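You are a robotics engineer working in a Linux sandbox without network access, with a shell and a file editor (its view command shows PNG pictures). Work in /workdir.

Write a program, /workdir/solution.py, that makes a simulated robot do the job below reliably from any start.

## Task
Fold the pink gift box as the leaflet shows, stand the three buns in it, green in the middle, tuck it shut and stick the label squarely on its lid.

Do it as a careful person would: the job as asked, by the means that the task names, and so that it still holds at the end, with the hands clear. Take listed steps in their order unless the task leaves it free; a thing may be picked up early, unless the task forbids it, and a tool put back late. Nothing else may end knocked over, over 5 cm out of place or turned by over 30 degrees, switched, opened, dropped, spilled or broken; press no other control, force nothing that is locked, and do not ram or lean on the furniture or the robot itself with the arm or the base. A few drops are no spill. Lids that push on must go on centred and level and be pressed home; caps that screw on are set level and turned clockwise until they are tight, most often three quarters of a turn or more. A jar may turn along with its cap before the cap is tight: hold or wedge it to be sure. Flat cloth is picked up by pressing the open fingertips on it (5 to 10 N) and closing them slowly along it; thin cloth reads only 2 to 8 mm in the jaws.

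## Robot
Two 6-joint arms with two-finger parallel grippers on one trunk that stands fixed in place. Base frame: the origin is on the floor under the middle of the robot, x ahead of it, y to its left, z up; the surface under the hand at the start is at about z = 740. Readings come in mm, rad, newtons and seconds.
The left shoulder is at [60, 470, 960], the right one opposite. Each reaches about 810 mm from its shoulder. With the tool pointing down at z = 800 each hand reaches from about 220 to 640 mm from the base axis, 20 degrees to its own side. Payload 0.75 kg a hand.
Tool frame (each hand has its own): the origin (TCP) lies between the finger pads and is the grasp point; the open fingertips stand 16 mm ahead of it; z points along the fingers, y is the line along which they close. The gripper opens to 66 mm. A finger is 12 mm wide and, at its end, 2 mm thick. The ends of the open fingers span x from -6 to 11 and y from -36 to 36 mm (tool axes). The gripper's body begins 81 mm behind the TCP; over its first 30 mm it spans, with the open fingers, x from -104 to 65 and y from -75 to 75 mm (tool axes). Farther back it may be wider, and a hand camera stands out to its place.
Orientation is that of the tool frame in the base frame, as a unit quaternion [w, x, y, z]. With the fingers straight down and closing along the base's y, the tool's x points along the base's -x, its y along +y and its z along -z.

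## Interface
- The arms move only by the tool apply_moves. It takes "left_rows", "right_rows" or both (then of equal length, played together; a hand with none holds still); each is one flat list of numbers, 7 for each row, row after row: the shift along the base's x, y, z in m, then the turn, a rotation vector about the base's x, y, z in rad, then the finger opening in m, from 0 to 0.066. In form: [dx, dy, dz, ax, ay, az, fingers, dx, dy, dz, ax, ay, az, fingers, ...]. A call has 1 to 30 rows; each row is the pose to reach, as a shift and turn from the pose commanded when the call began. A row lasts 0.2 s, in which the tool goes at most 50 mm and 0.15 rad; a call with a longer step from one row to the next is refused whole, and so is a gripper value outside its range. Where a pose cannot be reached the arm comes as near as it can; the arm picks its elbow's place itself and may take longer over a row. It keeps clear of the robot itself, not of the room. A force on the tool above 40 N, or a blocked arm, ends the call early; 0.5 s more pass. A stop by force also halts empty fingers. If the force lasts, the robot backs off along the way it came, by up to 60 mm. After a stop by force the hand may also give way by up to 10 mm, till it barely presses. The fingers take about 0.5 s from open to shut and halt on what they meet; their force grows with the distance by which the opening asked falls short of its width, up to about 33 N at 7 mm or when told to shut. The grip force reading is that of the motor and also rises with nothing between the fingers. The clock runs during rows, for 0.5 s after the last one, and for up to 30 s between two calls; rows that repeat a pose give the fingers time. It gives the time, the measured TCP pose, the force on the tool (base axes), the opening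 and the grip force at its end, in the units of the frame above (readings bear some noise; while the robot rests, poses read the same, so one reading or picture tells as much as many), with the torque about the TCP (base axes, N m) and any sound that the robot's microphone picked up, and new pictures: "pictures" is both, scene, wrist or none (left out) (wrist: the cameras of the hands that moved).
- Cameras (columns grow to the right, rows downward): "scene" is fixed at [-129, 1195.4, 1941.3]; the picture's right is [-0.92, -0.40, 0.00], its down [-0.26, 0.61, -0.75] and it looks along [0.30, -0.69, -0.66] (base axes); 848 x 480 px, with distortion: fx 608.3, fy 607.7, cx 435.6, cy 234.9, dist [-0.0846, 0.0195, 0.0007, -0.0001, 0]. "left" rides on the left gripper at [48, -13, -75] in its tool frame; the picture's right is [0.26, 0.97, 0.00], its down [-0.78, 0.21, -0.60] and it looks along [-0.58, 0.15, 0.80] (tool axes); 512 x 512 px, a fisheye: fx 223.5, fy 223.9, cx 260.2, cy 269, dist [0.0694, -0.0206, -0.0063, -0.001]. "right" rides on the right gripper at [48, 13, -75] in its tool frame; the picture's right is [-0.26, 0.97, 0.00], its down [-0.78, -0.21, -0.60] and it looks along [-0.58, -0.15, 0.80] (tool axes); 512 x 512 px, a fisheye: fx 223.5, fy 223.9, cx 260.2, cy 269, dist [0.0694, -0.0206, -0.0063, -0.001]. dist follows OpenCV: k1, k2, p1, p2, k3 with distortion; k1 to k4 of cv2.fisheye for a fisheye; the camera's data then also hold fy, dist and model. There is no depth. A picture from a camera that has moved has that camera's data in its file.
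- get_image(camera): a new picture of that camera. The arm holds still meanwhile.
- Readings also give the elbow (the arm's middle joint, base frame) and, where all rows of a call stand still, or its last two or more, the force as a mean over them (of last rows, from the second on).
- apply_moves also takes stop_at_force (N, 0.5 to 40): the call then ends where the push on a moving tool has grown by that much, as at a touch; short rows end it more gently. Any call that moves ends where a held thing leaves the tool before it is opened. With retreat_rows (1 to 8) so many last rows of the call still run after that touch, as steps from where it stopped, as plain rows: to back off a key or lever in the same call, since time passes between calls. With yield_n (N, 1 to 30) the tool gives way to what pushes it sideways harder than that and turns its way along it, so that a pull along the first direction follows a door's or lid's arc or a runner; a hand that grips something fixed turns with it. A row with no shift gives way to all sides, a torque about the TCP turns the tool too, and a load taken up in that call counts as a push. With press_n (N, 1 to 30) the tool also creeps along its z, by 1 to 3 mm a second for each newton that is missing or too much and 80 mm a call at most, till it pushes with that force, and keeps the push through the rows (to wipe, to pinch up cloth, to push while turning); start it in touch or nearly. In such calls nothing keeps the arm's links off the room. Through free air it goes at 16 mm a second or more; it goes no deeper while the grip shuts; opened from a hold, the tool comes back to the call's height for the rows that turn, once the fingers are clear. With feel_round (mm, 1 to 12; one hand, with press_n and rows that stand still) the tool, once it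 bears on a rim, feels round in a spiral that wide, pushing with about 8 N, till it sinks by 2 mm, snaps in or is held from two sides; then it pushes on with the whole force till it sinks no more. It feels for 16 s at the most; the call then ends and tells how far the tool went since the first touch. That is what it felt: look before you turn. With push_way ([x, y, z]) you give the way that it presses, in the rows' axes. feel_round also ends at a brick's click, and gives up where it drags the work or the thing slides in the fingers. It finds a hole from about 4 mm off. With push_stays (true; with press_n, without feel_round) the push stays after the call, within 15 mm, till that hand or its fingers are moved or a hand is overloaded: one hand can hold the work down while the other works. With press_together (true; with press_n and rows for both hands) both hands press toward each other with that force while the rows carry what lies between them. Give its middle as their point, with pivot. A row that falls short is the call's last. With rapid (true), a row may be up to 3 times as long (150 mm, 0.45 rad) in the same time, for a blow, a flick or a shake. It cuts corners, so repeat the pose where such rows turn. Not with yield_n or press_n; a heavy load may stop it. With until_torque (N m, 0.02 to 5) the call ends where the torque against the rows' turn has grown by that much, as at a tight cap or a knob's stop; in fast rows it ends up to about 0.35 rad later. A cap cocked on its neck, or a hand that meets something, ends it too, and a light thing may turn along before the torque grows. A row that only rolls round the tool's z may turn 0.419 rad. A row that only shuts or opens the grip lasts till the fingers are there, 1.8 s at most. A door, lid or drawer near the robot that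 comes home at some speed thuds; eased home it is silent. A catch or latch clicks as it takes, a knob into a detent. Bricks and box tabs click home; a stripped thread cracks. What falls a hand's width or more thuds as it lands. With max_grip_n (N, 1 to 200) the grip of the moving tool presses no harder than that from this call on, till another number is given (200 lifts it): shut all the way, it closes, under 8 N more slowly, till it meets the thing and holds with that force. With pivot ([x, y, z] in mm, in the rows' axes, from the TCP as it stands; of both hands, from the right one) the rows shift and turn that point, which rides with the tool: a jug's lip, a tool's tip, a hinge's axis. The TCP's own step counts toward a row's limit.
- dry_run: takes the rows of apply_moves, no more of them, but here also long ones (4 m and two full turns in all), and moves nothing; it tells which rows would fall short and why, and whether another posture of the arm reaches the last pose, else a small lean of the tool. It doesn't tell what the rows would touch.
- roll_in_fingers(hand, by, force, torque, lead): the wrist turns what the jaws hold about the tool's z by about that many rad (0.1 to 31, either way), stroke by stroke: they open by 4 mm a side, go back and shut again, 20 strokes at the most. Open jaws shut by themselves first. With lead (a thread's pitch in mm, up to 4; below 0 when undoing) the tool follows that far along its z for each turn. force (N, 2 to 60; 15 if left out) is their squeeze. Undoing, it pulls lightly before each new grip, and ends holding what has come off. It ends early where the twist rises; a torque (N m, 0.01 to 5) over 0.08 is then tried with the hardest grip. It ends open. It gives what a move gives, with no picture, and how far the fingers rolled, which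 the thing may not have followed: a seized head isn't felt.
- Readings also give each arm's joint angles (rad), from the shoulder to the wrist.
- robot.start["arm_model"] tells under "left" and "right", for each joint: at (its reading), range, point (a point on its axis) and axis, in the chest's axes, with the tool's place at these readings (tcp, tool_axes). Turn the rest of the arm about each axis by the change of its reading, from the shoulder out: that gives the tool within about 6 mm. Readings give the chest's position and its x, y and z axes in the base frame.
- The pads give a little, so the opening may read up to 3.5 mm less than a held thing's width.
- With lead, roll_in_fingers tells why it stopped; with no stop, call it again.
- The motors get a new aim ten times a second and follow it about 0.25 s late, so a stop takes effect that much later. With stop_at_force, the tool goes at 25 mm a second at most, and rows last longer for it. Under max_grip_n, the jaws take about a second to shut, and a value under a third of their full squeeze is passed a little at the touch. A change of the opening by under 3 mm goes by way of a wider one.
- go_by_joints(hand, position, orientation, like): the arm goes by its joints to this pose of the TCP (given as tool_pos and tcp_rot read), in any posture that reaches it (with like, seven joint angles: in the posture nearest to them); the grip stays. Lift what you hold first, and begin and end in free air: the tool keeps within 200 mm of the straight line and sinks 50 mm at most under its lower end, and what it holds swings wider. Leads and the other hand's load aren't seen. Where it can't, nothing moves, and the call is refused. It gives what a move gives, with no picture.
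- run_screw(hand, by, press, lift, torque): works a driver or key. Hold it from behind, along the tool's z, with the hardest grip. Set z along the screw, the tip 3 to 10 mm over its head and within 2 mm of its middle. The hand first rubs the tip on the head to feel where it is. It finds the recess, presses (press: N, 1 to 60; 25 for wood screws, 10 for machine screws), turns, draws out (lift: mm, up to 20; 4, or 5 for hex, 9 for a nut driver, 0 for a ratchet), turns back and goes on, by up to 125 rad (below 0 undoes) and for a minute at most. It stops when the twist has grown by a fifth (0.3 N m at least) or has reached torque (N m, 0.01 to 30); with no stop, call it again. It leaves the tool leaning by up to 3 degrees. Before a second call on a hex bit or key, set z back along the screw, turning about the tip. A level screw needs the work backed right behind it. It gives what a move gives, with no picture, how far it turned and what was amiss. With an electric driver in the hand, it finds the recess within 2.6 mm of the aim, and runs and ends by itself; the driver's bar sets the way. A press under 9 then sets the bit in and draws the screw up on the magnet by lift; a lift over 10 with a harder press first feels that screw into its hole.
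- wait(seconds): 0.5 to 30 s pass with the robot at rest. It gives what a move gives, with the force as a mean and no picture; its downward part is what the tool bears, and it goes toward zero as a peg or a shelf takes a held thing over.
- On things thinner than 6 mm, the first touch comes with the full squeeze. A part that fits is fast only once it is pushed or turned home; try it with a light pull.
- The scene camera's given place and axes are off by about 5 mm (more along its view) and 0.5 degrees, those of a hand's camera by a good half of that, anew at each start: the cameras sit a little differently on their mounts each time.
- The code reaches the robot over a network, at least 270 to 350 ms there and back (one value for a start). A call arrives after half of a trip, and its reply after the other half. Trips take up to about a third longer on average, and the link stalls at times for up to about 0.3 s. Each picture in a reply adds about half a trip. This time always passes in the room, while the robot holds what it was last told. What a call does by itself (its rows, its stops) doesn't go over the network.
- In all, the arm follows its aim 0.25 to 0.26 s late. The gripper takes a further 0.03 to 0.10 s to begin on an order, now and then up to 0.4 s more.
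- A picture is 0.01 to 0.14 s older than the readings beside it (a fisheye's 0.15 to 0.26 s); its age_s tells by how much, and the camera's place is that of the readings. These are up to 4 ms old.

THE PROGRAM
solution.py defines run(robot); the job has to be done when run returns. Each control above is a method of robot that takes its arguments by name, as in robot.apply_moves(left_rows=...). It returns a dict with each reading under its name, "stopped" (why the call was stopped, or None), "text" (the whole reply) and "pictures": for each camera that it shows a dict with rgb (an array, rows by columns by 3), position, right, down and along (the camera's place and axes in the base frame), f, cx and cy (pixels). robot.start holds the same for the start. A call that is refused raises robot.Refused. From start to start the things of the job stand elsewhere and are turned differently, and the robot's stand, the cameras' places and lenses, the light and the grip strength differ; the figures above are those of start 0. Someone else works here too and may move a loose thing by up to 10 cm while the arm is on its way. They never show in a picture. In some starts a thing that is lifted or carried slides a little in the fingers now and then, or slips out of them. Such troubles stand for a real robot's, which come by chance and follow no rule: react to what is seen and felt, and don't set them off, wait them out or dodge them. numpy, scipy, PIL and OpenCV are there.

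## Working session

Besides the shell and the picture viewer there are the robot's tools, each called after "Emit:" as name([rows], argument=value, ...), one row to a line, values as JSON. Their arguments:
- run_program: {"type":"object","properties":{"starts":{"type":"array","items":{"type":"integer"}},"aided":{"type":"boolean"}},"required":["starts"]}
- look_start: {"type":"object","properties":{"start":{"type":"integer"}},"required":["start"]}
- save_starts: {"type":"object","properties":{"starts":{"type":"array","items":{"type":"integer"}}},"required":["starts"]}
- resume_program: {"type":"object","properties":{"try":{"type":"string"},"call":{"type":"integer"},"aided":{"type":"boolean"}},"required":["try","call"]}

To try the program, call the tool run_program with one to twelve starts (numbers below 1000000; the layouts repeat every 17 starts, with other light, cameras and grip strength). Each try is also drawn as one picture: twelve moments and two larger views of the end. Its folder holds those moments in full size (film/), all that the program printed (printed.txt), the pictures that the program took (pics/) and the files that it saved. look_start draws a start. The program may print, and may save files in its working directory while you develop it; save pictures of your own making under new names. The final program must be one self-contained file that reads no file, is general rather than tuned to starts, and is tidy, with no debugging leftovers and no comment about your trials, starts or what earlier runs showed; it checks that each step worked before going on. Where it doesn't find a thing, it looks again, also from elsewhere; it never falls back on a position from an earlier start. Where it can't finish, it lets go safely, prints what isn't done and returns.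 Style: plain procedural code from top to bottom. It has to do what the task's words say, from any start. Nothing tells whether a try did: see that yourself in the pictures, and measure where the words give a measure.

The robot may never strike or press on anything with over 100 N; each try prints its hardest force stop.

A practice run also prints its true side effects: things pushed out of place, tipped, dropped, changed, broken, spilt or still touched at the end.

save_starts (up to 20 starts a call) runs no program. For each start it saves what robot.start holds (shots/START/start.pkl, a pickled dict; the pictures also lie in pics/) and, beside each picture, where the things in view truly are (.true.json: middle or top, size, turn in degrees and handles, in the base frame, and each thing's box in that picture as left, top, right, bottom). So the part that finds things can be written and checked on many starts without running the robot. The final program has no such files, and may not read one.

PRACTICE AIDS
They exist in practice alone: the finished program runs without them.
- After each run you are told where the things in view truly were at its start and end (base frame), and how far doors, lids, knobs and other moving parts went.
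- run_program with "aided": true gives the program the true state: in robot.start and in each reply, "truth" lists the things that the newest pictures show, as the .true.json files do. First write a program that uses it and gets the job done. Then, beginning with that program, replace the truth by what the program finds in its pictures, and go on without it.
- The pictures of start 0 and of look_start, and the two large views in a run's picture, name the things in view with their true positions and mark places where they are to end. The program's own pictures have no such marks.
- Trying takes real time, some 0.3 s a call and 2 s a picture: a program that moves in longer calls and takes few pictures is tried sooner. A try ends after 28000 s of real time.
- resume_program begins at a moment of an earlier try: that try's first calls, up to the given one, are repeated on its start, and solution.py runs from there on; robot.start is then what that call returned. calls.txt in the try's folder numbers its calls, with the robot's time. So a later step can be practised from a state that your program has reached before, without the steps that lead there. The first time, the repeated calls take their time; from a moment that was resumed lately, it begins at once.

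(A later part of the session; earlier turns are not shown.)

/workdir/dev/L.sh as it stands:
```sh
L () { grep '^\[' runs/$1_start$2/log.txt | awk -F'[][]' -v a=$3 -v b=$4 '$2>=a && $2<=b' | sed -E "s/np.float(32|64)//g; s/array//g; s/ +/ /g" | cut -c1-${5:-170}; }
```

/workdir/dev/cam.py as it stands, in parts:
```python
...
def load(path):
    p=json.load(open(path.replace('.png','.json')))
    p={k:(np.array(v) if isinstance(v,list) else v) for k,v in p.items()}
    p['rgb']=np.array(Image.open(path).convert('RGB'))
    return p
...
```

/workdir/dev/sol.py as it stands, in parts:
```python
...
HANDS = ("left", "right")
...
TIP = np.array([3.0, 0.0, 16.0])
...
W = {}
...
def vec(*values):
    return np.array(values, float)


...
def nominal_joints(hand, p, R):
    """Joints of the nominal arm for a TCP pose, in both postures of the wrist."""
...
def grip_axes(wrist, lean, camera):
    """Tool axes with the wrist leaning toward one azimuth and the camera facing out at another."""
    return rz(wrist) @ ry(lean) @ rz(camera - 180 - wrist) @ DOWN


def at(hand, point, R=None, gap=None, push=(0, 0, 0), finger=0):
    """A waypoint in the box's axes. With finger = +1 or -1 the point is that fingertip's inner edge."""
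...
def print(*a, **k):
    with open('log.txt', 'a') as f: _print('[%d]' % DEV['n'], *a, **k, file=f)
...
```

```bash
cd /workdir && cat src/40_fold.py
```

```text
# ---------------------------------------------------------------- holding, prying, sliding

def rest(seconds):
    take_reply(W["robot"].wait(seconds=seconds))


def on_card(hand, x, y, R, gap, above=0, force=0):
    """A waypoint at which the lowest corner of the fingertips stands on the flat card, or above it."""
    corner = 5 * abs(R[2, 0]) + (gap / 2 + 2) * abs(R[2, 1])
    return at(hand, (x, y, 2.4 + corner + above), R, gap, (0, 0, -force))


def hold_down(hand, x, y, R, force=17, gap=66, above=80):
    """Press the card onto the table with the fingertips."""
    path = [on_card(hand, x, y, R, gap, *step) for step in ((above, 0), (8, 0), (0.5, 0), (0, force))]
    arrive({hand: path})
    move(hand, *path[1:])


def let_go(hand, rise=70):
    p = goal(hand)[0]
    move(hand, pose(p), pose(p + 4 * UP), pose(p + rise * UP))


def pry(hand, name, hinge, out, length, camera, angle):
    """Lever a flat panel up: one fingertip stands on its crease, the other grips its edge."""
    way, hinge = vec(cos(out), sin(out), 0), vec(*hinge, 0)
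    outer = 1 if grip_axes(0, 0, camera)[:, 1] @ way > 0 else -1

    def at_edge(lean, off, z, down=0, inward=0):
        return at(hand, hinge + way * (length + off) + UP * z, grip_axes(out, lean, camera), length,
                  -UP * down - way * inward, outer)

    def on_crease(lean, inward=0):
        return dict(at(hand, hinge + UP * 2.4, grip_axes(out, lean, camera), length,
                       -UP * 12 - way * inward, -outer), gap=length - 20)

    for _ in range(3):
        if W["folds"][name] > 9:
            return
        arrive({hand: [at_edge(5, 6, 40), on_crease(0), on_crease(-angle)]})
        W["doubts"].add(name)
        move(hand, at_edge(5, 6, 8))
        move(hand, at_edge(5, 6, 3), at_edge(5, 5, 0), at_edge(5, 0, 0, 1, 3.5), at_edge(5, 0, 0, 3, 3.5),
             at_edge(2.2, 0, 0, 12, 3.5), speed=40)
        W[hand]["gap"] = length - 20
        move(hand, *[on_crease(lean, 3.5) for lean in (2.2, 2.2, 2.2, 1.2, 0.2)],
             *[on_crease(-lean) for lean in np.linspace(3, angle, int(angle / 5))], max_grip_n=9)
        where(hand, "pried")  # DEV
        W[hand]["gap"] = length + 4
        wide = min(length + 12, 66)
        move(hand, at(hand, hinge + UP * 4, grip_axes(out, -angle, camera), wide, finger=-outer),
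             at(hand, hinge + UP * 45, grip_axes(out, 5 - angle, camera), wide, finger=-outer), max_grip_n=200)
        W["folds"][name] = 0.43 * angle
        locate(hand)
    demand(name, 9)


def on_panel(hand, name, folds, point, R=None, gap=None, push=(0, 0, 0), finger=0):
    """A waypoint that rides on a panel of the left half, mirrored for the right hand."""
    shift, P = panel_frame(name, folds)
    return with_folds(hand, folds, at(hand, shift + P @ vec(*point), None if R is None else P @ R, gap, P @ vec(*push), finger))


def slide(place):
    """Drag the blank toward a place with both hands on its flat side panels."""
    def both(*steps):
        return {hand: [at(hand, (20, 125, z), grip_axes(0, 0, 150), 66, -force * UP) for z, force in steps]
                for hand in HANDS}

    arrive(both((60, 0)))
    move_both(both((10, 0), (3, 0), (2.5, 6)))
    paths = both((2.5, 6))
    for W["place"] in np.linspace(W["place"], place, 5)[1:]:
        for hand, (point,) in both((2.5, 6)).items():
            paths[hand].append(dict(point, push=point["push"] + 2.4 * unit(point["p"] - paths[hand][-1]["p"])))
    for path in paths.values():
        path += [dict(path[-1], push=path[-1]["push"] * part) for part in (1, 1, 0.8, 0.6, 0.4, 0.2, 0, 0)]
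    move_both(paths, speed=50)
    move_both(both((5, 0), (70, 0)))


def place_blank(place, far, turned):
    for _ in range(5):
        if not is_off(place, far, turned):
            return
        slide(place + 0.15 * (place - W["place"]))
        locate("left")
    if is_off(place, 2 * far, 2 * turned):
        raise Trouble("the blank does not slide into place")


# ---------------------------------------------------------------- the front and back walls
# A crease springs back by about 40 %, so each is bent far beyond square and held there for a while.

def on_wall(wall, angle, point, R, gap, most, force):
    """A pinch on a long wall. Beyond the angle `most` the hand turns no further, to stay off the table, and bears down."""
    shift, P = panel_frame(wall, {wall: angle})
    axes = panel_frame(wall, {wall: min(angle, most)})[1] @ R
    push = vec(-0.1 * np.sign(point[0]), 0, -1) * np.interp(angle, (105, most, most + 8), (0, 6, force))
    return with_folds("left", {wall: angle}, at("left", shift + P @ point - UP * max(angle - most, 0) / 7, axes, gap, push))


def front_pinch(angle, gap=0, back=0):
    R = rz(-24) @ grip_axes(180, 90, 90)
    return on_wall("front wall", angle, vec(-91, 42, CARD / 2) - back * R[:, 2], R, gap, 134, 11)


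def back_pinch(angle, gap=0, back=0):
    R = rz(-37) @ grip_axes(90, 90, 180)
    return on_wall("back wall", angle, vec(100 + 0.7 * back, 91 + 0.75 * back, CARD / 2), R, gap, 124, 10)


def ear_pinch(wall, ear, gap=0, back=0, finger=0):
    point = vec(74, 124, CARD / 2 - 2 * finger) + back * vec(0.9, 0.6, 0)
    return on_panel("left", "left back ear", {"back wall": wall, "left back ear": ear}, point,
                    rz(-38) @ grip_axes(90, 90, 180), gap, finger=finger)


def demand_card(hand, name):
    if not 1.0 < W["reply"][hand + "_finger_gap"] < 5.5:
        raise Trouble("the %s is not between the fingers" % name)


def swing(pinch, start, end, **options):
    move("left", *[pinch(a) for a in np.linspace(start, end, int(abs(end - start) / 4) + 2)[1:]], **options)


def crease_wall(pinch, wall, ear, start, peak):
    demand_card("left", wall)
    W["doubts"] |= {wall, "left " + ear}
    swing(pinch, start, 128)
    swing(pinch, 128, peak, max_grip_n=10)
    rest(8)
    where("left", "over")  # DEV
    swing(pinch, peak, 128)
    swing(pinch, 128, 92, max_grip_n=200)
    W["folds"].update({wall: 87, "left " + ear: -8})


def scoop_front_wall():
    """Raise the pried front wall with a finger behind it, and pinch it."""
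    angle = W["folds"]["front wall"]
    R = ry(-5) @ grip_axes(90, 24, 90)
    overlap = min(58.5 * sin(angle) - 4, 18) / -R[2, 2]

    def behind(angle, up=0, out=0, force=0, gap=62):
        shift, P = panel_frame("front wall", {"front wall": angle})
        point = shift + P @ vec(-110, 50, 0) + overlap * R[:, 2] + vec(-out, 0, up)
        return with_folds("left", {"front wall": angle}, at("left", point, R, gap, (force, 0, 0), finger=-1))

    travel({"left": [behind(angle, 45, 7), front_pinch(90, 20)]})
    W["doubts"].add("front wall")
    move("left", behind(angle, 0, 7), behind(angle), behind(angle, force=1.2), behind(angle, force=2.4),
         *[behind(a, (a - angle) / 35, 0, 2.4, min(overlap * cos(a) / sin(a) + 20, 62))
           for a in np.linspace(angle, 88, 12)], speed=60)
    where("left", "raised")  # DEV
    move("left", behind(88, 2, force=2.4, gap=0), speed=15, hold=2)
    move("left", *[front_pinch(93, gap, 21 - overlap) for gap in (0, 12, 12)],
         front_pinch(93, 12), front_pinch(93, 12), front_pinch(90), hold=2)
    where("left", "pinched")  # DEV
    W["folds"]["front wall"] = 88


def fold_front_wall():
    if W["folds"]["front wall"] > 82:
        return
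    place_blank(vec(374, 35, 0), 9, 3.5)
    travel({"left": [at("left", (-60, 150, 90), grip_axes(90, 0, 120), 66)]})
    hold_down("right", 17, 56, grip_axes(100, 33, 270), gap=46)
    pry("left", "front wall", (-51, 80), 180, 59, 90, 42)
    scoop_front_wall()
    let_go("right", 15)
    move("right", at("right", (30, 150, 90)))
    W["place"] = vec(360, 40, 3)
    move("left", front_pinch(88), speed=50)
    crease_wall(front_pinch, "front wall", "front ear", 88, 152)
    move("left", front_pinch(92, 24), front_pinch(92, 24, 50))
    locate("left", 1)
    W["folds"]["right front ear"] = W["folds"]["left front ear"]
    demand("front wall", 82)


def raise_back_wall():
    """The back wall has no free edge, so it is drawn up by its ear."""
    pry("left", "left back ear", (70, 99), 90, 48.7, 180, 33)
    under = [at("left", point, grip_axes(60, 33, 170), 30, finger=1) for point in
             ((78, 158, 40), (78, 155, 10), (78, 153, 4.5), (78, 142, 4.5), (78, 139, 13), (77, 132, 22))]
    up = [ear_pinch(a, np.interp(a, (0, 45, 90), (62, 38, -4))) for a in np.linspace(0, 98, 14)]
    travel({"left": under[:1] + up})
    W["doubts"] |= {"back wall", "left back ear"}
    move("left", *under[1:], ear_pinch(0, 62, 30, finger=1), speed=45)
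    move("left", ear_pinch(0, 62, 6, finger=1), ear_pinch(0, 62), hold=2)
    demand_card("left", "left back ear")
    move("left", *up)
    where("left", "up")  # DEV
    move("left", ear_pinch(80, -4), ear_pinch(62, 0), ear_pinch(62, 0, 50), ear_pinch(54, 0, 50, 20), back_pinch(52, 50, 88))
    W["folds"].update({"back wall": 42, "left back ear": 8})
    locate("left")
    demand("back wall", 28)


def grip_back_wall(angle):
    arrive({"left": [back_pinch(angle, 50, 88)] + [back_pinch(a) for a in np.linspace(angle, 135, 8)]})
    W["doubts"].add("back wall")
    move("left", back_pinch(angle, 50), back_pinch(angle), hold=3)
    where("left", "deep")  # DEV
    demand_card("left", "back wall")


def leave_back_wall():
    move("left", back_pinch(88), back_pinch(88, 40), back_pinch(88, 40, 88))


def fold_back_wall():
    if W["folds"]["back wall"] > 81:
        return
    if W["folds"]["back wall"] < 28:
        place_blank(vec(362, 42, 3), 14, 5)
    hold_down("right", 0, 156, grip_axes(90, 28, 90))
    if W["folds"]["back wall"] < 28:
        raise_back_wall()
    angle = max(W["folds"]["back wall"], 52)
    grip_back_wall(angle)
    let_go("right")
    park("right")
    crease_wall(back_pinch, "back wall", "back ear", angle, 151)
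    W["place"] = side_place("right")
    move("left", back_pinch(90), speed=50)
    leave_back_wall()
    locate("left", 1)
    demand("back wall", 81)


# ---------------------------------------------------------------- the side walls

def side_place(hand):
    """Where the box lies while a side is folded: within both hands' reach, and clear of the feeder."""
    return W["first place"] if hand == "right" else vec(372, -45, 0)


def fold_ear(hand, wall, peak=142):
    way, name = (1 if wall == "back" else -1), "left %s ear" % wall
    leans = ((58, 80, 104), (50, 54, 62), (90, 100, 115)) if way > 0 else ((106, 98, 88), (46, 50, 54), (90, 95, 113))
    ear, stands = "%s %s ear" % (hand, wall), min(W["folds"][wall + " wall"], 88)

    def behind(angle, off=0, up=0, out=0):
        shift, P = panel_frame(name, {wall + " wall": np.interp(angle, (40, 100), (stands, stands + 3)), name: angle})
        R = grip_axes(*[np.interp(angle, (0, 80, 145), lean) for lean in leans])
        point = shift + P @ vec(way * np.interp(angle, (55, 100), (62, 80)), 139, -4 - off) + vec(0, out, up)
        return with_folds(hand, {name: angle}, at(hand, point, R, 0, P[:, 2] * (off == 0) * max(angle, 0) / 108))

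    start = W["folds"][ear]
    path = [behind(start, 10, 50, 40), behind(start, 10)] + [behind(a) for a in np.linspace(start, peak, 12)]
    travel({hand: path})
    W["doubts"] |= {ear, wall + " wall"} - W["fixed"]
    move(hand, *path[1:], speed=70)
    where(hand, "ear")  # DEV
    rest(6)
    move(hand, *[behind(a, 1) for a in np.linspace(peak, 70, 6)], dict(behind(70, 3, 70, 30), gap=10), pose(gap=66))
    W["folds"][ear] = 82


def on_inner_wall(outer, inner, off=0, reach=36):
    """A point on the inner wall's outside, with the outer wall and the double crease above it at these angles."""
    top = inner * np.interp(inner, (22, 100), (0.1, 0.5))
    shift, P = panel_frame("left inner wall", {"left outer wall": outer, "left wall top": top, "left inner wall": inner - top})
    return shift + P @ vec(-9, 168 + reach, -off)


def under_side(hand, outer, inner, lean, gap, force=0, off=0, up=0):
    R = ry(np.interp(lean, (18, 38), (-26, 0))) @ grip_axes(90, lean, 180)
    point = on_inner_wall(outer, inner, off) + UP * up
    return with_folds(hand, side_folds(outer, inner), at(hand, point, R, gap, (0, -force, 0), 1))


def scoop_path(hand):
    under = [at(hand, (-9, y, z), grip_axes(90, 38, 180), 44, finger=1)
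             for y, z in ((240, 50), (238, 10), (234, 4.5), (210, 4.5))]
    return under + [under_side(hand, *step) for step in (
        (10, 22, 42, 44), (25, 28, 46, 44), (45, 36, 40, 44), (62, 45, 30, 44), (78, 52, 20, 40), (90, 56, 14, 38, 1.2),
        (90, 72, 10, 34, 2))]


def lift_side(hand):
    """Scoop the side up with a finger under the pried inner wall."""
    path = scoop_path(hand)
    travel({hand: path})
    W["doubts"] |= {hand + " outer wall", hand + " inner wall"}
    move(hand, *path[1:], speed=60, hold=10)
    where(hand, "lifted")  # DEV
    move(hand, *[under_side(hand, *step, 44) for step in ((78, 58, 16), (62, 44, 24), (42, 28, 36))],
         under_side(hand, 42, 28, 36, 44, 0, 8, 45), speed=80)
    W["folds"].update({hand + " outer wall": 50, hand + " wall top": 11, hand + " inner wall": 20})


def side_axes(lean):
    """Tool axes astride a side wall; leaning far out, the hand is turned a little to spare the wrist."""
    spare = max(lean - 16, 0)
    return ry(spare / 2 - 12) @ grip_axes(90, lean, 1.6 * spare)


def on_side(hand, z, gap=0, force=0):
    return at(hand, (-3, 100.3, z), side_axes(0), gap, -force * UP)


def roll_side(hand):
    """Push the outer wall up, roll the inner wall over the ears and squeeze the two together."""
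    outer = W["folds"][hand + " outer wall"]
    bent = W["folds"][hand + " wall top"] + W["folds"][hand + " inner wall"]

    def push(outer, inner, reach, lean, y, off=1, up=0, force=(0, 0)):
        """One fingertip on the inner wall, pushing inward and down; the other as far out as y."""
        inner = max(inner, bent)
        point = on_inner_wall(outer, inner, off, reach) + vec(5, 0, up)
        gap = min((y - point[1]) / cos(lean), 66)
        return with_folds(hand, side_folds(outer, inner), at(hand, point, side_axes(lean), gap, -vec(0, *force), 1))

    def squeeze(gap, z, force, lean=-4):
        return at(hand, (-3, 106.5 - gap / 2, z), side_axes(lean), gap, -force * UP)

    # Dragged inward close to the double crease, the card bends at both of its lines and not only at the nearer one.
    if bent < 70:
        path = [push(outer, bent, 22, 26, 300, 18, 50), push(outer, bent, 20, 26, 300, 14), push(outer, bent, 18, 29, 300, 4),
                push((outer + 82) / 2, bent, 16, 28, 300, 2), push(82, 40, 14, 26, 140),
                push(90, 56, 13, 23, 124, force=(2.8, 2.5)), push(90, 78, 13, 20, 117, force=(3, 4))]
    else:
        path = [push(outer, bent, 17, 22, 160, 10, 40), push(outer, bent, 16, 22, 160, 4)]
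        path += [push(a, bent + 8, 13, 22, 110 + 62 * cos(a), force=(a / 32, a / 22)) for a in np.linspace(outer, 90, 6)]
    path += [push(89, 98, 14, 16, 109, force=(0.8, 4)), squeeze(24, 50, 4.5, 6), squeeze(24, 38, 4, 0), squeeze(24, 21, 3)]
    travel({hand: path})
    W["doubts"] |= {hand + " outer wall", hand + " inner wall"}
    W["clicked"] = False
    move(hand, *path[1:], speed=50)
    where(hand, "deep")  # DEV
    # As the jaws close they slide down the walls and draw the tab into its slot.
    move(hand, squeeze(18, 18, 4), squeeze(13, 15, 5), speed=12, hold=2)
    move(hand, on_side(hand, 12, 9.5, 7), speed=6)
    move(hand, on_side(hand, 11, 6, 11), speed=6, hold=1)
    where(hand, "pinched")  # DEV
    for grip in (7, 9):
        if not W["clicked"] and 7 < W["reply"][hand + "_finger_gap"] < 12:
            stroke_side(hand, grip)
    move(hand, on_side(hand, 11, 6), on_side(hand, 11, 28), on_side(hand, 90, 28), max_grip_n=200)
    W["folds"].update({hand + " outer wall": 90, hand + " wall top": 75, hand + " inner wall": 104})


def stroke_side(hand, grip):
    """Stroke down a side with a light pinch, so that the pad drags the inner wall along."""
    move(hand, on_side(hand, 11, 6), on_side(hand, 11, 14), on_side(hand, 27, 14), speed=40)
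    move(hand, on_side(hand, 27), hold=5, max_grip_n=grip)
    move(hand, on_side(hand, 27, 0, 2 * grip), on_side(hand, 15, 0, 2 * grip), speed=15, hold=1)
    where(hand, "stroked")  # DEV


def press_tab(hand):
    path = [at(hand, (-3, 99.5, z), side_axes(0), 0, (0, -force / 7, -force)) for z, force in ((90, 0), (68, 0), (64, 0), (62, 10))]
    travel({hand: path})
    move(hand, path[1])
    settle(hand)
    move(hand, *path[2:], hold=4, speed=40)
    where(hand, "tab")  # DEV
    move(hand, on_side(hand, 64), on_side(hand, 90, 30))


def carry_box(hand, place):
    """Drag the box to a place by a finished side wall."""
    arrive({hand: [on_side(hand, 90, 36), on_side(hand, 32)]})
    move(hand, on_side(hand, 32, 36), on_side(hand, 32), hold=2)
    path = [on_side(hand, 33) for W["place"] in np.linspace(W["place"], place, 5)]
    move(hand, *path, speed=70, hold=1)
    move(hand, on_side(hand, 33, 30), on_side(hand, 90, 40))


def place_tray(hand, place, far=12, turned=4):
    for _ in range(3):
        if not is_off(place, far, turned):
            return
        carry_box(hand, place)
        locate(hand)
    raise Trouble("the box does not follow the hand")


def fold_side(hand):
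    holder, outer = OTHER[hand], hand + " outer wall"
    if outer in W["fixed"]:
        return
    if hand == "left":
        place_tray("right", side_place(hand))
        hold_down(holder, 14, 50, grip_axes(160, 27, 268), 14, 0, 100)
    else:
        hold_down(holder, 0, 50, ry(-12) @ grip_axes(90, 22, 0), 14, 0, 100)
    locate(hand, 1)
    if W["folds"][outer] < 20:
        pry(hand, hand + " inner wall", (-14, 167), 90, 57, 0, 35)
    for wall in ("back", "front"):
        if W["folds"]["%s %s ear" % (hand, wall)] < 66:
            fold_ear(hand, wall)
            locate(hand)
            demand("%s %s ear" % (hand, wall), 66)
    mark(hand + "_ears")  # DEV
    if W["folds"][outer] < 30:
        lift_side(hand)
        locate(hand)
        demand(outer, 30)
    if hand == "right":
        square_walls()
    mark(hand + "_lifted")  # DEV
    lock_side(hand)
    if hand == "right":
        leave_back_wall()
    else:
        let_go(holder, 110)
    park(holder)


def square_walls():
    """Folding an ear tips its wall outward, but the first side only locks over walls that stand square."""
    nudge = [at("right", (x, 70, z), ry(-6) @ grip_axes(90, 15, 90), 0, (force, 0, 0)) for x, z, force in
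             ((-80, 130, 0), (-80, 48, 0), (-60, 48, 0), (-57, 48, 1.2))]
    travel({"right": nudge})
    move("right", *nudge[1:], nudge[-1], nudge[-1], *nudge[::-1], speed=70)
    W["folds"]["front wall"] = 88
    let_go("left", 110)
    angle = W["folds"]["back wall"]
    grip_back_wall(angle)
    move("left", *[dict(back_pinch(a), push=-6 * UP) for a in np.linspace(angle, 89, 6)])
    where("left", "held")  # DEV
    W["folds"]["back wall"] = 89
    locate("right", 1)


def lock_side(hand):
    outer = hand + " outer wall"
    for _ in range(3):
        if W["folds"][outer] < 80:
            roll_side(hand)
            locate(hand)
        if W["folds"][outer] >= 80:
            press_tab(hand)
            W["doubts"] |= set() if W["clicked"] else {outer, hand + " inner wall"}
            locate(hand)
            if W["clicked"]:
                break
    else:
        raise Trouble("the %s tab has not clicked home" % hand)
    locked = [hand + " " + part for part in ("front ear", "back ear", "outer wall", "wall top", "inner wall")]
    W["folds"].update(dict.fromkeys(locked, 89.7))
    W["fixed"] |= set(locked)
```

```bash
cd /workdir && cat src/30_box.py src/80_dev.py
```

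```text
# ---------------------------------------------------------------- the box as hinged panels

def cos(deg):
    return np.cos(np.radians(deg))


def sin(deg):
    return np.sin(np.radians(deg))


def oblong(x0, x1, y0, y1):
    return [(x0, y0), (x1, y0), (x1, y1), (x0, y1)]


def list_panels():
    """Name: parent, a point of the hinge, the way out from it and the outline, all in the flat blank."""
    flap = [(208.5, 87.8), (239, 87.8), (246, 86.5), (253, 82), (258, 75), (260, 66)]
    panels = {
        "floor": (None, (0, 0), (1, 0), oblong(-51.5, 51.5, -103.5, 103.5)),
        "front wall": ("floor", (-51.5, 0), (-1, 0), oblong(-110, -51.5, -101, 101)),
        "back wall": ("floor", (51.5, 0), (1, 0), oblong(51.5, 110, -101, 101)),
        "lid": ("back wall", (110, 0), (1, 0), oblong(110, 208.5, -93.2, 93.2)),
        "tuck flap": ("lid", (208.5, 0), (1, 0), [(x, -y) for x, y in flap] + flap[::-1])}
    ear = [(55, 100), (107.5, 100), (106, 123), (92, 147.7), (58.5, 147.7), (55, 144)]
    wing = [(112, 92), (202.5, 92), (185, 141.3), (154.5, 141.3), (131, 125.5), (119.5, 112), (114, 104)]
    for side, s in SIDE.items():
        for name, parent, hinge, outline in (
                ("front ear", "front wall", 100, [(-x, y) for x, y in ear[::-1]]),
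                ("back ear", "back wall", 100, ear),
                ("lid wing", "lid", 92, wing),
                ("outer wall", "floor", 103.5, oblong(-53.3, 53.3, 103.5, 161.5)),
                ("wall top", side + " outer wall", 161.5, oblong(-49, 49, 161.5, 168)),
                ("inner wall", side + " wall top", 168, [(-49, 168), (49, 168), (46, 224.2), (-46, 224.2)])):
            panels[side + " " + name] = (parent, (0, s * hinge), (0, s), [(x, s * y) for x, y in outline[::s]])
    return {name: (parent, vec(*hinge, CARD / 2), vec(*out, 0), np.array(outline, float))
            for name, (parent, hinge, out, outline) in panels.items()}


PANELS = list_panels()


def panel_frame(name, folds):
    """Shift and turn that take a panel's points from the flat blank into the box's axes."""
    parent, hinge, out, _ = PANELS[name]
    if parent is None:
        return np.zeros(3), np.eye(3)
    shift, R = panel_frame(parent, folds)
    fold = turn(np.cross(out, UP) * np.radians(folds.get(name, 0)))
    return shift + R @ (hinge - fold @ hinge), R @ fold


# ---------------------------------------------------------------- poses in the box's axes
# Both hands use the same figures: y and all azimuths count toward the hand's own side.

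def grip_axes(wrist, lean, camera):
    """Tool axes with the wrist leaning toward one azimuth and the camera facing out at another."""
    return rz(wrist) @ ry(lean) @ rz(camera - 180 - wrist) @ DOWN


def at(hand, point, R=None, gap=None, push=(0, 0, 0), finger=0):
    """A waypoint in the box's axes. With finger = +1 or -1 the point is that fingertip's inner edge."""
    origin, B = box_frame(W["place"])
    mirror = np.diag([1.0, SIDE[hand], 1.0])
    B = B @ mirror
    point = vec(*point) - (finger * gap / 2 * R[:, 1] if finger else 0)
    return pose(origin + B @ point, None if R is None else B @ R @ mirror, gap, B @ vec(*push))


def in_box(hand, p):
    origin, B = box_frame(W["place"])
    return (p - origin) @ B * vec(1, SIDE[hand], 1)


# ---------------------------------------------------------------- keeping clear

def panel_samples(outline, step):
    low, high = outline.min(0) + 0.5, outline.max(0) - 0.5
    grid = [np.linspace(a, b, int((b - a) / step) + 2) for a, b in zip(low, high)]
    return np.array([(x, y, CARD / 2) for x in grid[0] for y in grid[1]
                     if cv2.pointPolygonTest(outline.astype(np.float32), (x, y), True) > -3])


def hand_balls(hand, q, gap=None):
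    """The gripper as balls (x, y, z, radius): fingers, rail, cameras, body and what it carries."""
    half = (W[hand]["gap"] if gap is None else gap) / 2
    balls = [(0, s * (half + r / 2), -back, r) for s in (1, -1) for back, r in ((6, 7), (22, 12), (45, 19), (78, 26))]
    balls += [(x, y, -105, 17) for x in (-16, 16) for y in (-64, -40, 40, 64)]
    balls += [(45, y, -100, 20) for y in (-12, 12)] + [(x, 0, -132, 33) for x in (-50, -85)]
    balls += [(0, 0, -back, 42) for back in (130, 175, 220)]
    balls += [(0, 0, -8, 28)] * int(W["reply"][hand + "_finger_gap"] > W[hand]["gap"] + 8)
    balls, (p, R) = np.array(balls, float), tip_pose(hand, q)
    return np.c_[p + balls[:, :3] @ R.T, balls[:, 3]]


def obstacles(hand):
    """The other hand, the box and the loose things as balls."""
    balls = [hand_balls(OTHER[hand], W[OTHER[hand]]["goal"])] + list(W["things"].values())
    balls += [[np.r_[p + 14 * UP, 28]] for _, p in W["buns"]]
    if "place" in W:
        origin, B = box_frame(W["place"])
        for name, (_, _, _, outline) in PANELS.items():
            shift, P = panel_frame(name, W["folds"])
            points = origin + (shift + panel_samples(outline, 14) @ P.T) @ B.T
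            balls.append(np.c_[points, np.full(len(points), 3)])
    return np.vstack(balls)


def clearance(hand, q, things, gap=None):
    """The room between a hand and those things, the robot's own plate and the leaflet's stand."""
    balls = hand_balls(hand, q, gap)
    x, y, z, r = balls.T
    plate = np.maximum(x - 185, z - 835)
    stand = np.maximum(0.9 * (650 - x) + 0.4 * (z - TABLE), np.abs(y - 60) - 230)
    return ((np.minimum(np.minimum(plate, stand), (cdist(balls[:, :3], things[:, :3]) - things[:, 3]).min(1))) - r).min()


# ---------------------------------------------------------------- DEV
import pickle, os, time, sys, traceback
np.set_printoptions(precision=1, suppress=True, linewidth=200)
LOG = []
_print = print
def print(*a, **k):
    with open('log.txt', 'a') as f: _print('[%d]' % DEV['n'], *a, **k, file=f)
def say(*a): _print(*a); print(*a)
DEV = dict(n=0, truth={}, t0=time.time())
class Spy:
    def __init__(s, robot): 
        s.r = robot; s.start = robot.start; s.Refused = robot.Refused
        for t in s.start.get('truth', []): DEV['truth'][t['name'].replace('pink gift box ', '')] = dict(t, n=-1)
    def __getattr__(s, name):
        def call(**k):
            r = getattr(s.r, name)(**k)
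            DEV['n'] += 1
            for t in r.get('truth', []): DEV['truth'][t['name'].replace('pink gift box ', '')] = dict(t, n=DEV['n'])
            derive()
            if 'left_tool_pos' in r: take_reply(r)
            extra = {a: b for a, b in r.items() if not a.startswith(('left_', 'right_', 'chest', 'left joints', 'right joints', 'stops so')) and a not in ('text', 'time_s', 'truth', 'pictures', 'arm_model') and not DEV.get('fake') and b}
            if extra: print(name, extra)
            with open('log.pkl', 'ab') as f: pickle.dump(dict(r, n=DEV['n'], call=name, arms={h: dict(W[h]) for h in HANDS}, place=W.get('place'), W={k: v for k, v in W.items() if k not in ('robot', 'reply', 'views')}), f)
            return r
        return call
def mark(name):
    pickle.dump(({k: v for k, v in W.items() if k != 'robot'}, DEV['n']), open('mark_%s_%d.pkl' % (name, DEV['n']), 'wb'))
    print('MARK', name, 'call', DEV['n'], 't', W['reply']['time_s'], 'real', int(time.time() - DEV['t0']))
def restore(robot, path):
    d, DEV['n'] = pickle.load(open(path, 'rb')); W.update(d); W['robot'] = robot; take_reply(robot.start)
def short(n): return ''.join(w[0] for w in n.split()).upper()
def truth(tag=''):
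    T = {k: v for k, v in DEV['truth'].items() if v['n'] == DEV['n']}
    b = T.get('pink gift box')
    print(tag, b and (b['centre'], b['yaw'] + 90, b['tilt']), ' '.join('%s=%.0f' % (short(k), v['now']) for k, v in sorted(T.items()) if 'now' in v and abs(v['now']) > 0.7))
def run(robot):
    W.setdefault('things', {}); W.update(clicked=False, label='on its feeder'); W['balance'] = dict(left=np.float32(1), right=np.float32(1), scene=np.float32(1))
    try: dev(Spy(robot))
    except Exception: say(" < ".join("%s:%d" % (f.name, f.lineno) for f in traceback.extract_tb(sys.exc_info()[2])[::-1]), repr(sys.exc_info()[1])[:300])
    print('real', int(time.time() - DEV['t0']))
def resume(robot, run, n):
    import glob
    with open(glob.glob('/workdir/runs/%s*' % run)[0] + '/log.pkl', 'rb') as f:
        while True:
            x = pickle.load(f)
            if x['n'] == n: break
    W.update(x.get('W') or pickle.load(open('/workdir/runs/006_start9/mark_cal.pkl', 'rb'))[0]); W.update(x['arms'], place=x['place'], robot=robot); DEV['n'] = n
    if DEV.get('fake'): robot.r.r = robot.start = dict(robot.start, **{k: v for k, v in x.items() if k not in ('pictures', 'arms', 'place', 'W', 'box', 'n', 'call')})
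    take_reply(robot.start)
def true_place():
    b = DEV['truth']['pink gift box']; hs = [b['yaw'] + 90]
    for k, v in DEV['truth'].items():
        if v['n'] == b['n'] and (k.endswith('outer wall') or k in ('front wall', 'back wall')):
            h = np.degrees(np.arctan2(v['axis'][1], v['axis'][0])); hs.append(hs[0] + (h - hs[0] + 45) % 90 - 45)
    return vec(b['centre'][0], b['centre'][1], np.mean(hs))
def tlocate():
    if DEV.get('fake'): return
    if 'toff' not in W: W['toff'] = W['place'] - true_place()
    W['place'] = true_place() + W['toff']
    W.setdefault('folds', {}).update({k: v['now'] for k, v in DEV['truth'].items() if 'now' in v and v['n'] == DEV['n']})
def where(hand, tag=''):
    o, B = box_frame(W['place']); m = vec(1, SIDE[hand], 1); r = lambda v: ' '.join('%.1f' % x for x in v)
    T = {k: v for k, v in DEV['truth'].items() if v['n'] == DEV['n']}; b = T.get('pink gift box'); old = DEV.setdefault('shown', {})
    ch = {k: v['now'] for k, v in T.items() if 'now' in v and abs(v['now'] - old.get(k, 0)) > 1.2}; old.update(ch)
    print(tag, hand[0], 'miss', r(m * (B.T @ (tip(hand)[0] - goal(hand)[0]))), 'F', r(m * (B.T @ vec(*W['reply'][hand + '_ft_force']))), 'g', W['reply'][hand + '_finger_gap'], '|',
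          b and '%d %d %d h%d t%d' % (*b['centre'], b['yaw'] + 90, b['tilt']), ' '.join('%s=%.0f' % (short(k), v) for k, v in sorted(ch.items())))
def moving(*names): DEV['moving']=names
def peek(hand,tag=''):
    look(hand); tlocate(); where(hand,tag)
def with_folds(hand, folds, point): return dict(point, folds={k.replace('left', hand): v for k, v in folds.items()})
def derive():
    T = DEV['truth']; n = DEV['n']; b = T.get('pink gift box')
    if not b or b['n'] != n: return
    B = rz(b['yaw'] + 90)
    for wall, sg in (('front', -1), ('back', 1)):
        if T.get(wall + ' wall', {}).get('n') == n: continue
        for h in HANDS:
            e = T.get('%s %s ear' % (h, wall), {})
            if e.get('n') == n:
                a = vec(*e['axis']) @ B * sg * SIDE[h]
                T[wall + ' wall'] = dict(now=np.degrees(np.arctan2(a[2], sg * a[0])), n=n, axis=B[:, 1])
def expect(name, lo, hi=200):
    v = DEV['truth'].get(name, {}).get('now', lo)
    if not DEV.get('fake') and not lo <= v <= hi: raise Trouble('%s %s' % (name, v))
def tbuns():
    if 'toff' not in W: return
    o, B = box_frame(W['place']); out = [t for t in W['reply'].get('truth', []) if 'bun' in t['name']]
    print('buns', [(t['name'][0], *((vec(*t['centre']) + vec(*W['toff'][:2], 0) - o) @ B).round().astype(int).tolist(), t['tilt']) for t in out])
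def tlocate_off():
    if not DEV.get('fake') and 'pink gift box' in DEV['truth']: W['toff'] = W['place'] - true_place(); print('toff', W['toff'])
def tfit(hand, fit, sigma, share, n):
    T = {k: v for k, v in DEV['truth'].items() if v['n'] == DEV['n']}
    has = 'pink gift box' in T and 'toff' in W
    err = fit[:3] - (true_place() + W['toff'] if has else W['place'])
    ang = [(k, a, T.get(k, {}).get('now', np.nan), s) for k, a, s in zip(NAMES[1:], fit[3:], sigma[3:])]
    if hand == 'arrive' and share > 0.6 and np.abs(fit[:3] - W['place']).max() < 3: return
    print('see', hand[0], int(n), 'q%.2f' % share, fit[:3].round().astype(int), 'err', err, 's%.1f' % sigma[:2].max(), ' '.join('%s=%.0f/%.0f~%.0f' % (short(k), a, t, s) for k, a, t, s in ang if k in W['doubts'] or abs(a - t) > 5 and 'top' not in k))
def tlabel(tag):
    if DEV.get('fake'): return
    print(tag, [(in_box('left', vec(*t['centre']) + vec(*W['toff'][:2], 0)), t['yaw'] + 90 - true_place()[2], t['tilt'], t['foot_top_z']) for t in W['reply'].get('truth', []) if t['name'] == 'order label'])
def steps(robot, first='survey', last='label', tries=1):
    names = 'survey clear front back right left buns lid tuck label'.split()
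    if first == 'survey': begin(robot); note_cameras()
    for name, (_, step) in list(zip(names, STEPS))[names.index(first):names.index(last) + 1]:
        if tries == 1: step()
        elif not persist(step): say('NOT DONE', name); break
        mark(name)
    back_off()
    if not DEV.get('fake'): look('scene'); DEV['shown'] = {}; where('left', 'final')
def auto_resume(robot):
    """Find the logged call that this resumed try begins at."""
    import glob
    t, p = robot.start['time_s'], robot.start['left_tool_pos']
    for d in sorted(glob.glob('/workdir/runs/%s*/log.pkl' % open('/workdir/dev/from.txt').read().strip())):
        with open(d, 'rb') as f:
            while True:
                try: x = pickle.load(f)
                except EOFError: break
                if abs(x.get('time_s', -9) - t) < 0.6 and norm(vec(*x['left_tool_pos']) - p) < 1.5 and norm(vec(*x['right_tool_pos']) - robot.start['right_tool_pos']) < 1.5:
                    W.update(x['W']); W.update(x['arms'], place=x['place'], robot=robot); DEV['n'] = x['n']; take_reply(robot.start)
                    for m in glob.glob(d[:-7] + 'mark_*.pkl'):
                        if pickle.load(open(m, 'rb'))[1] == x['n']: restore(robot, m)
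                    print('resumed', d[14:-8], x['n']); return
    raise Trouble('no such moment')
def side_folds(outer, inner):
    top = inner * np.interp(inner, (22, 100), (0.1, 0.5))
    return {"left outer wall": outer, "left wall top": top, "left inner wall": inner - top}
```

```bash
cd /workdir && . dev/L.sh; L 071 25 233 246 190; L 071 21 163 171 190; L 071 23 174 180 190;  L 071 28 250 262 190
```

```text
[235] tab l miss 0.5 -0.4 0.6 F 1.7 -1.2 15.2 g 0.0 | 377 -44 741 h0 t0 LIW=90 LWT=89
[237] see l 1 q0.82 [371 -50 0] err [-1.3 0.3 -0.2] s1.1 LIW=111/90~2
[239] apply_moves {'right hand out of reach, approached as far as the arm can': "row 11 (row 11: the arm can't take that pose from this posture; short by 9.0 mm and 0.052 rad)"}
[239] Trouble: the arm stopped: row 11 (row 11: the arm can't take that pose from this posture; short by 9.0 mm and 0.052 rad)
[163] tab r miss -0.0 -0.9 0.6 F 1.0 0.5 15.3 g 0.0 | 379 41 742 h1 t0 RIW=89 ROW=90 RWT=90
[165] see r 1 q0.80 [370 43 1] err [-1.4 -1.1 0.2] s1.0 RBE=80/89~3 RIW=111/89~2
[167] apply_moves {'left hand out of reach, approached as far as the arm can': "row 14 (row 14: the arm can't take that pose from this posture; short by 7.0 mm and 0.052 rad)"}
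[167] Trouble: the arm stopped: row 14 (row 14: the arm can't take that pose from this posture; short by 7.0 mm and 0.052 rad)
[176] see r 1 q0.69 [373 -46 0] err [-0.9 -0. 0. ] s1.1 
[178] apply_moves {'right hand out of reach, approached as far as the arm can': "row 11 (row 11: the arm can't take that pose from this posture; short by 3.0 mm and 0.07 rad)"}
[178] Trouble: the arm stopped: row 11 (row 11: the arm can't take that pose from this posture; short by 3.0 mm and 0.07 rad)
[251] see l 1 q0.85 [371 -45 -1] err [-0.4 -0.1 -0.3] s1.0 LIW=111/86~2
[253] apply_moves {'right hand out of reach, approached as far as the arm can': 'row 11 (row 11: joint 4 at its end (1 is at the shoulder); short by 7.0 mm and 0.035 rad)'}
[253] Trouble: the arm stopped: row 11 (row 11: joint 4 at its end (1 is at the shoulder); short by 7.0 mm and 0.035 rad)
[259] apply_moves {'right hand out of reach, approached as far as the arm can': 'row 2 (row 2: joint 4 at its end (1 is at the shoulder); short by 8.0 mm and 0.052 rad)'}
[259] Trouble: the arm stopped: row 2 (row 2: joint 4 at its end (1 is at the shoulder); short by 8.0 mm and 0.052 rad)
```

```bash
cd /workdir && cat > dev/fl.py <<'E'
import pickle, glob, sys, numpy as np
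np.set_printoptions(precision=2, suppress=True, linewidth=200)
for d in sorted(glob.glob('/workdir/runs/%s*/log.pkl' % sys.argv[1])):
    X = []
    with open(d, 'rb') as f:
        while True:
            try: x = pickle.load(f); x.pop('pictures', None); X.append(x)
            except EOFError: break
    for a, x, c in zip(X, X[1:], X[2:]):
        for h in ('left', 'right'):
            qa, qb = a['arms'][h]['q'], x['arms'][h]['q']
            bad = [x[k] for k in x if 'out of reach' in k and h in k]
            if bad or (len(sys.argv) > 2 and qa[4] * qb[4] < 0): print(d[14:-8], x['n'], h[0], qa, '->', qb, 'g', x['arms'][h]['goal'], (bad or [''])[0][:7])
E
python3 dev/fl.py 071; python3 dev/fl.py 071_start24 1; sed -n '/^def park/,/^def /p' src/20_see.py
```

```text
071_start19 378 r [ 0.96  0.36  1.77  2.65 -0.63 -0.23] -> [ 0.77 -0.02  2.34  2.33 -0.04 -0.57] g [ 0.3  -0.3   2.21  0.2   1.13  0.39] row 11 
071_start21 167 l [ 0.28  0.42  1.98 -1.87 -0.98  1.  ] -> [ 0.59 -0.2   2.52 -1.25 -0.01  0.94] g [ 0.41 -0.27  2.15 -0.01  1.22  0.44] row 14 
071_start21 236 r [ 0.99  0.38  1.75  2.6  -0.65 -0.3 ] -> [ 0.78 -0.02  2.33  2.07 -0.04 -0.46] g [ 0.33 -0.29  2.2   0.14  1.11  0.35] row 11 
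071_start23 178 r [ 0.66  0.18  2.13  1.18  0.35 -1.23] -> [ 0.81  0.18  2.17  1.35  0.01 -0.77] g [ 0.95  0.3   1.9   2.55 -0.5  -0.41] row 11 
071_start23 257 r [ 0.92  0.36  1.77  2.75 -0.59 -0.33] -> [ 0.77  0.    2.29  2.65 -0.07 -0.85] g [ 0.27 -0.3   2.2   0.27  1.19  0.32] row 10 
071_start25 239 r [ 0.94  0.35  1.77  2.74 -0.62 -0.29] -> [ 0.75 -0.01  2.33  2.39 -0.02 -0.58] g [ 0.28 -0.29  2.2   0.26  1.14  0.37] row 11 
071_start27 230 r [ 0.96  0.36  1.76  2.74 -0.63 -0.28] -> [ 0.77 -0.02  2.33  2.49 -0.05 -0.7 ] g [ 0.29 -0.3   2.2   0.27  1.13  0.36] row 11 
071_start28 253 r [ 0.97  0.37  1.76  2.67 -0.63 -0.28] -> [ 0.78 -0.02  2.33  2.6  -0.04 -0.86] g [ 0.31 -0.29  2.19  0.18  1.15  0.38] row 11 
071_start28 259 r [ 0.77 -0.03  2.33  2.99 -0.04 -1.24] -> [ 0.76 -0.07  2.37  2.99 -0.02 -1.27] g [ 0.4  -0.27  2.14 -0.01  1.26  0.43] row 2 (
071_start30 278 r [ 0.97  0.36  1.76  2.68 -0.62 -0.25] -> [ 0.8  -0.    2.31  2.33 -0.07 -0.56] g [ 0.3  -0.3   2.21  0.22  1.16  0.35] row 10 
071_start32 253 r [ 0.97  0.37  1.76  2.61 -0.62 -0.33] -> [ 0.78 -0.01  2.33  2.15 -0.03 -0.51] g [ 0.33 -0.29  2.21  0.13  1.15  0.36] row 11 
071_start24 106 l [ 0.89  0.08  2.14 -0.1   0.63  0.85] -> [ 0.16  0.81  1.45 -2.02 -1.37  1.63] g [ 0.16  0.81  1.45 -2.03 -1.37  1.63] 
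071_start24 118 l [ 0.24  0.44  1.95 -1.86 -0.94  0.95] -> [ 0.83  0.11  2.12 -0.03  0.62  0.67] g [ 0.82  0.11  2.12 -0.03  0.63  0.67] 
071_start24 141 r [ 0.99  0.3   1.83 -0.13  0.68  0.93] -> [ 0.78  0.31  2.41 -0.92 -0.51  0.27] g [ 0.78  0.31  2.41 -0.92 -0.5   0.27] 
071_start24 146 r [ 0.65  0.37  2.16 -1.46 -0.6   0.85] -> [ 0.48  0.39  2.12  1.13  0.62 -0.4 ] g [ 0.48  0.39  2.12  1.14  0.62 -0.41] 
071_start24 154 l [ 0.82  0.33  1.87  0.24  0.55 -2.51] -> [ 0.24  0.41  1.98 -1.66 -0.94  0.73] g [ 0.23  0.41  1.99 -1.66 -0.94  0.73] 
071_start24 179 l [ 0.24  0.41  1.98 -1.83 -0.93  0.93] -> [ 0.39 -0.28  2.13  0.02  1.3   0.38] g [ 0.37 -0.27  2.15  0.04  1.29  0.37] 
071_start24 187 r [ 0.7   0.18  2.13  1.08  0.31 -1.14] -> [ 1.    0.29  1.93  2.44 -0.54 -0.32] g [ 1.    0.29  1.92  2.45 -0.55 -0.31] 
071_start24 225 l [ 0.47  0.57  1.83  1.32  0.97 -1.87] -> [ 0.77  0.31  2.41 -0.82 -0.45  0.13] g [ 0.77  0.32  2.41 -0.81 -0.44  0.13] 
071_start24 230 l [ 0.63  0.37  2.16 -1.37 -0.53  0.72] -> [ 0.46  0.38  2.13  1.2   0.65 -0.53] g [ 0.46  0.38  2.13  1.21  0.66 -0.53] 
071_start24 250 r [ 0.98  0.37  1.83  2.65 -0.63 -0.21] -> [ 0.31 -0.3   2.22  0.19  1.13  0.43] g [ 0.31 -0.31  2.22  0.18  1.13  0.43] 
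071_start24 351 r [ 0.4  -0.29  2.16 -0.01  1.24  0.48] -> [ 0.62  0.42  1.57 -2.02 -1.08  1.44] g [ 0.61  0.43  1.56 -2.02 -1.09  1.44] 
071_start24 358 r [ 0.76  0.26  2.18 -0.94 -0.75 -0.36] -> [0.88 0.13 2.01 0.04 0.59 0.37] g [0.88 0.13 2.01 0.04 0.59 0.37] 
071_start24 361 l [ 0.37 -0.27  2.14  0.04  1.3   0.37] -> [ 0.46  0.13  2.45 -1.15 -0.7   0.59] g [ 0.46  0.13  2.44 -1.15 -0.7   0.58] 
071_start24 361 r [0.86 0.2  1.99 0.07 0.62 0.39] -> [ 0.35  0.58  1.64 -1.99 -1.25  1.1 ] g [ 0.34  0.58  1.63 -1.99 -1.26  1.1 ] 
071_start24 367 l [ 1.26  0.16  2.4   1.3  -0.73 -0.67] -> [ 1.14  0.18  2.02 -0.27  0.75  1.44] g [ 1.14  0.17  2.02 -0.28  0.76  1.45] 
071_start24 369 r [ 0.68  0.2   2.35 -0.67 -0.54  0.5 ] -> [0.86 0.19 1.99 0.07 0.61 0.39] g [0.86 0.19 1.99 0.07 0.62 0.4 ] 
071_start24 371 l [ 1.14  0.18  2.02 -0.28  0.76  1.44] -> [ 0.46  0.31  2.45 -0.95 -0.86  0.33] g [ 0.46  0.31  2.45 -0.94 -0.87  0.32] 
071_start24 376 l [ 0.5   0.28  2.51 -0.89 -0.87  0.28] -> [ 1.13  0.17  2.03 -0.29  0.74  1.43] g [ 1.13  0.17  2.02 -0.28  0.75  1.43] 
071_start24 382 l [ 0.72  0.03  2.32  0.68  0.47 -1.13] -> [ 0.56  1.02  1.   -2.03 -1.28 -0.11] g [ 0.55  1.02  1.   -2.03 -1.28 -0.12] 
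071_start24 394 l [ 0.54  1.03  0.94 -2.05 -1.31 -0.07] -> [ 0.8  -0.2   2.42 -0.77  0.43  0.19] g [ 0.81 -0.2   2.42 -0.77  0.44  0.19] 
def park(*hands):
    travel({hand: [pose(vec(300, 370 * SIDE[hand], 960), DOWN, 0 if has_label(hand) else 66)] for hand in hands})


def calibrate():
```

```bash
cd /workdir && cp -r src src_ctx9 && cat f.sh b.sh && python3 dev/build.py /tmp/tidy.py && cat > /tmp/t1.py <<'E'
import sys; sys.path.insert(0,'/tmp')
from tidy import *
np.set_printoptions(precision=2, suppress=True)
for h in HANDS: W[h]=dict(cal=np.zeros(18))
for pl in ((372,-45,0),(380,-55,4),(362,-35,-4)):
  W['place']=vec(*pl)
  for w,c in ((160,268),(160,280),(160,290),(160,256),(160,246)):
    p=at('right',(14,50,4),grip_axes(w,27,c),0); p2=at('right',(14,50,104),grip_axes(w,27,c),0)
    print(pl,w,c,[q for q in nominal_joints('right',p['p']-p['R']@TIP,p['R'])][0],[q for q in nominal_joints('right',p2['p']-p2['R']@TIP,p2['R'])][0])
E
python3 /tmp/t1.py; python3 -c "
import pickle,glob
s=pickle.load(open(glob.glob('/workdir/shots/*/start.pkl')[0],'rb'))
m=s['arm_model']['right']; print([j['range'] for j in (m['joints'] if isinstance(m,dict) and 'joints' in m else m)] if not isinstance(m,dict) or 'joints' in m else m.get('range'))"
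```

```text
#!/bin/bash
# fake runs on layouts; output /tmp/fake/N.txt
cd /workdir; echo "$@" | tr ' ' '\n' | OMP_NUM_THREADS=1 OPENBLAS_NUM_THREADS=1 xargs -P2 -I{} sh -c 'python3 dev/fake.py {} > /tmp/fake/{}.txt 2>&1'
for n in "$@"; do echo "$n: $(tail -1 /tmp/fake/$n.txt | cut -c1-30) $(grep -h 'NOT DONE\|Error\|Trouble\|side y' /tmp/fake/$n/log.txt | cut -c1-140 | tr '\n' ';') $(grep -h 'label [0-9]' /tmp/fake/$n/log.txt | cut -c1-15)"; done
#!/bin/bash
# dev build: b.sh experiment.py
cd /workdir; cat src/[1-7]*.py src/80_dev.py > dev/sol.py; cat dev/sol.py dev/$1 > solution.py; python3 -m py_compile solution.py
2093 lines; undefined set() unused {'rays'} long 12
(372, -45, 0) 160 268 [ 0.97  0.62  1.84 -0.77  0.39 -3.11] [ 0.97  0.39  1.81 -0.49  0.6   2.86]
(372, -45, 0) 160 280 [ 0.97  0.62  1.84 -0.77  0.39 -2.89] [ 0.97  0.39  1.81 -0.49  0.6   3.07]
(372, -45, 0) 160 290 [ 0.97  0.62  1.84 -0.77  0.39 -2.71] [ 0.97  0.39  1.81 -0.49  0.6  -3.03]
(372, -45, 0) 160 256 [ 0.96  0.62  1.84 -0.77  0.39  2.96] [ 0.96  0.4   1.81 -0.48  0.6   2.65]
(372, -45, 0) 160 246 [ 0.96  0.62  1.84 -0.76  0.39  2.79] [ 0.96  0.4   1.81 -0.48  0.6   2.47]
(380, -55, 4) 160 268 [ 0.92  0.61  1.86 -0.73  0.33  3.04] [ 0.92  0.38  1.83 -0.43  0.55  2.71]
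(380, -55, 4) 160 280 [ 0.92  0.61  1.86 -0.74  0.33 -3.03] [ 0.92  0.38  1.83 -0.43  0.55  2.92]
(380, -55, 4) 160 290 [ 0.92  0.61  1.86 -0.74  0.33 -2.85] [ 0.92  0.38  1.83 -0.43  0.55  3.1 ]
(380, -55, 4) 160 256 [ 0.91  0.61  1.86 -0.73  0.33  2.83] [ 0.91  0.39  1.83 -0.43  0.55  2.5 ]
(380, -55, 4) 160 246 [ 0.91  0.61  1.85 -0.73  0.33  2.65] [ 0.91  0.39  1.83 -0.43  0.55  2.32]
(362, -35, -4) 160 268 [ 1.02  0.63  1.82 -0.78  0.45 -2.99] [ 1.02  0.41  1.79 -0.53  0.65  3.  ]
(362, -35, -4) 160 280 [ 1.02  0.63  1.82 -0.78  0.45 -2.77] [ 1.02  0.41  1.79 -0.53  0.65 -3.07]
(362, -35, -4) 160 290 [ 1.02  0.63  1.82 -0.78  0.45 -2.6 ] [ 1.02  0.41  1.79 -0.53  0.65 -2.89]
(362, -35, -4) 160 256 [ 1.02  0.63  1.82 -0.78  0.45  3.08] [ 1.02  0.41  1.79 -0.53  0.65  2.79]
(362, -35, -4) 160 246 [ 1.02  0.63  1.82 -0.78  0.45  2.91] [ 1.02  0.41  1.79 -0.53  0.65  2.61]
[[-3.05433, 3.05433], [-1.81514, 1.22173], [0.0, 0.0], [0.03491, 3.10669], [-3.05433, 3.05433], [-1.8326, 2.19911], [-3.05433, 3.05433]]
```

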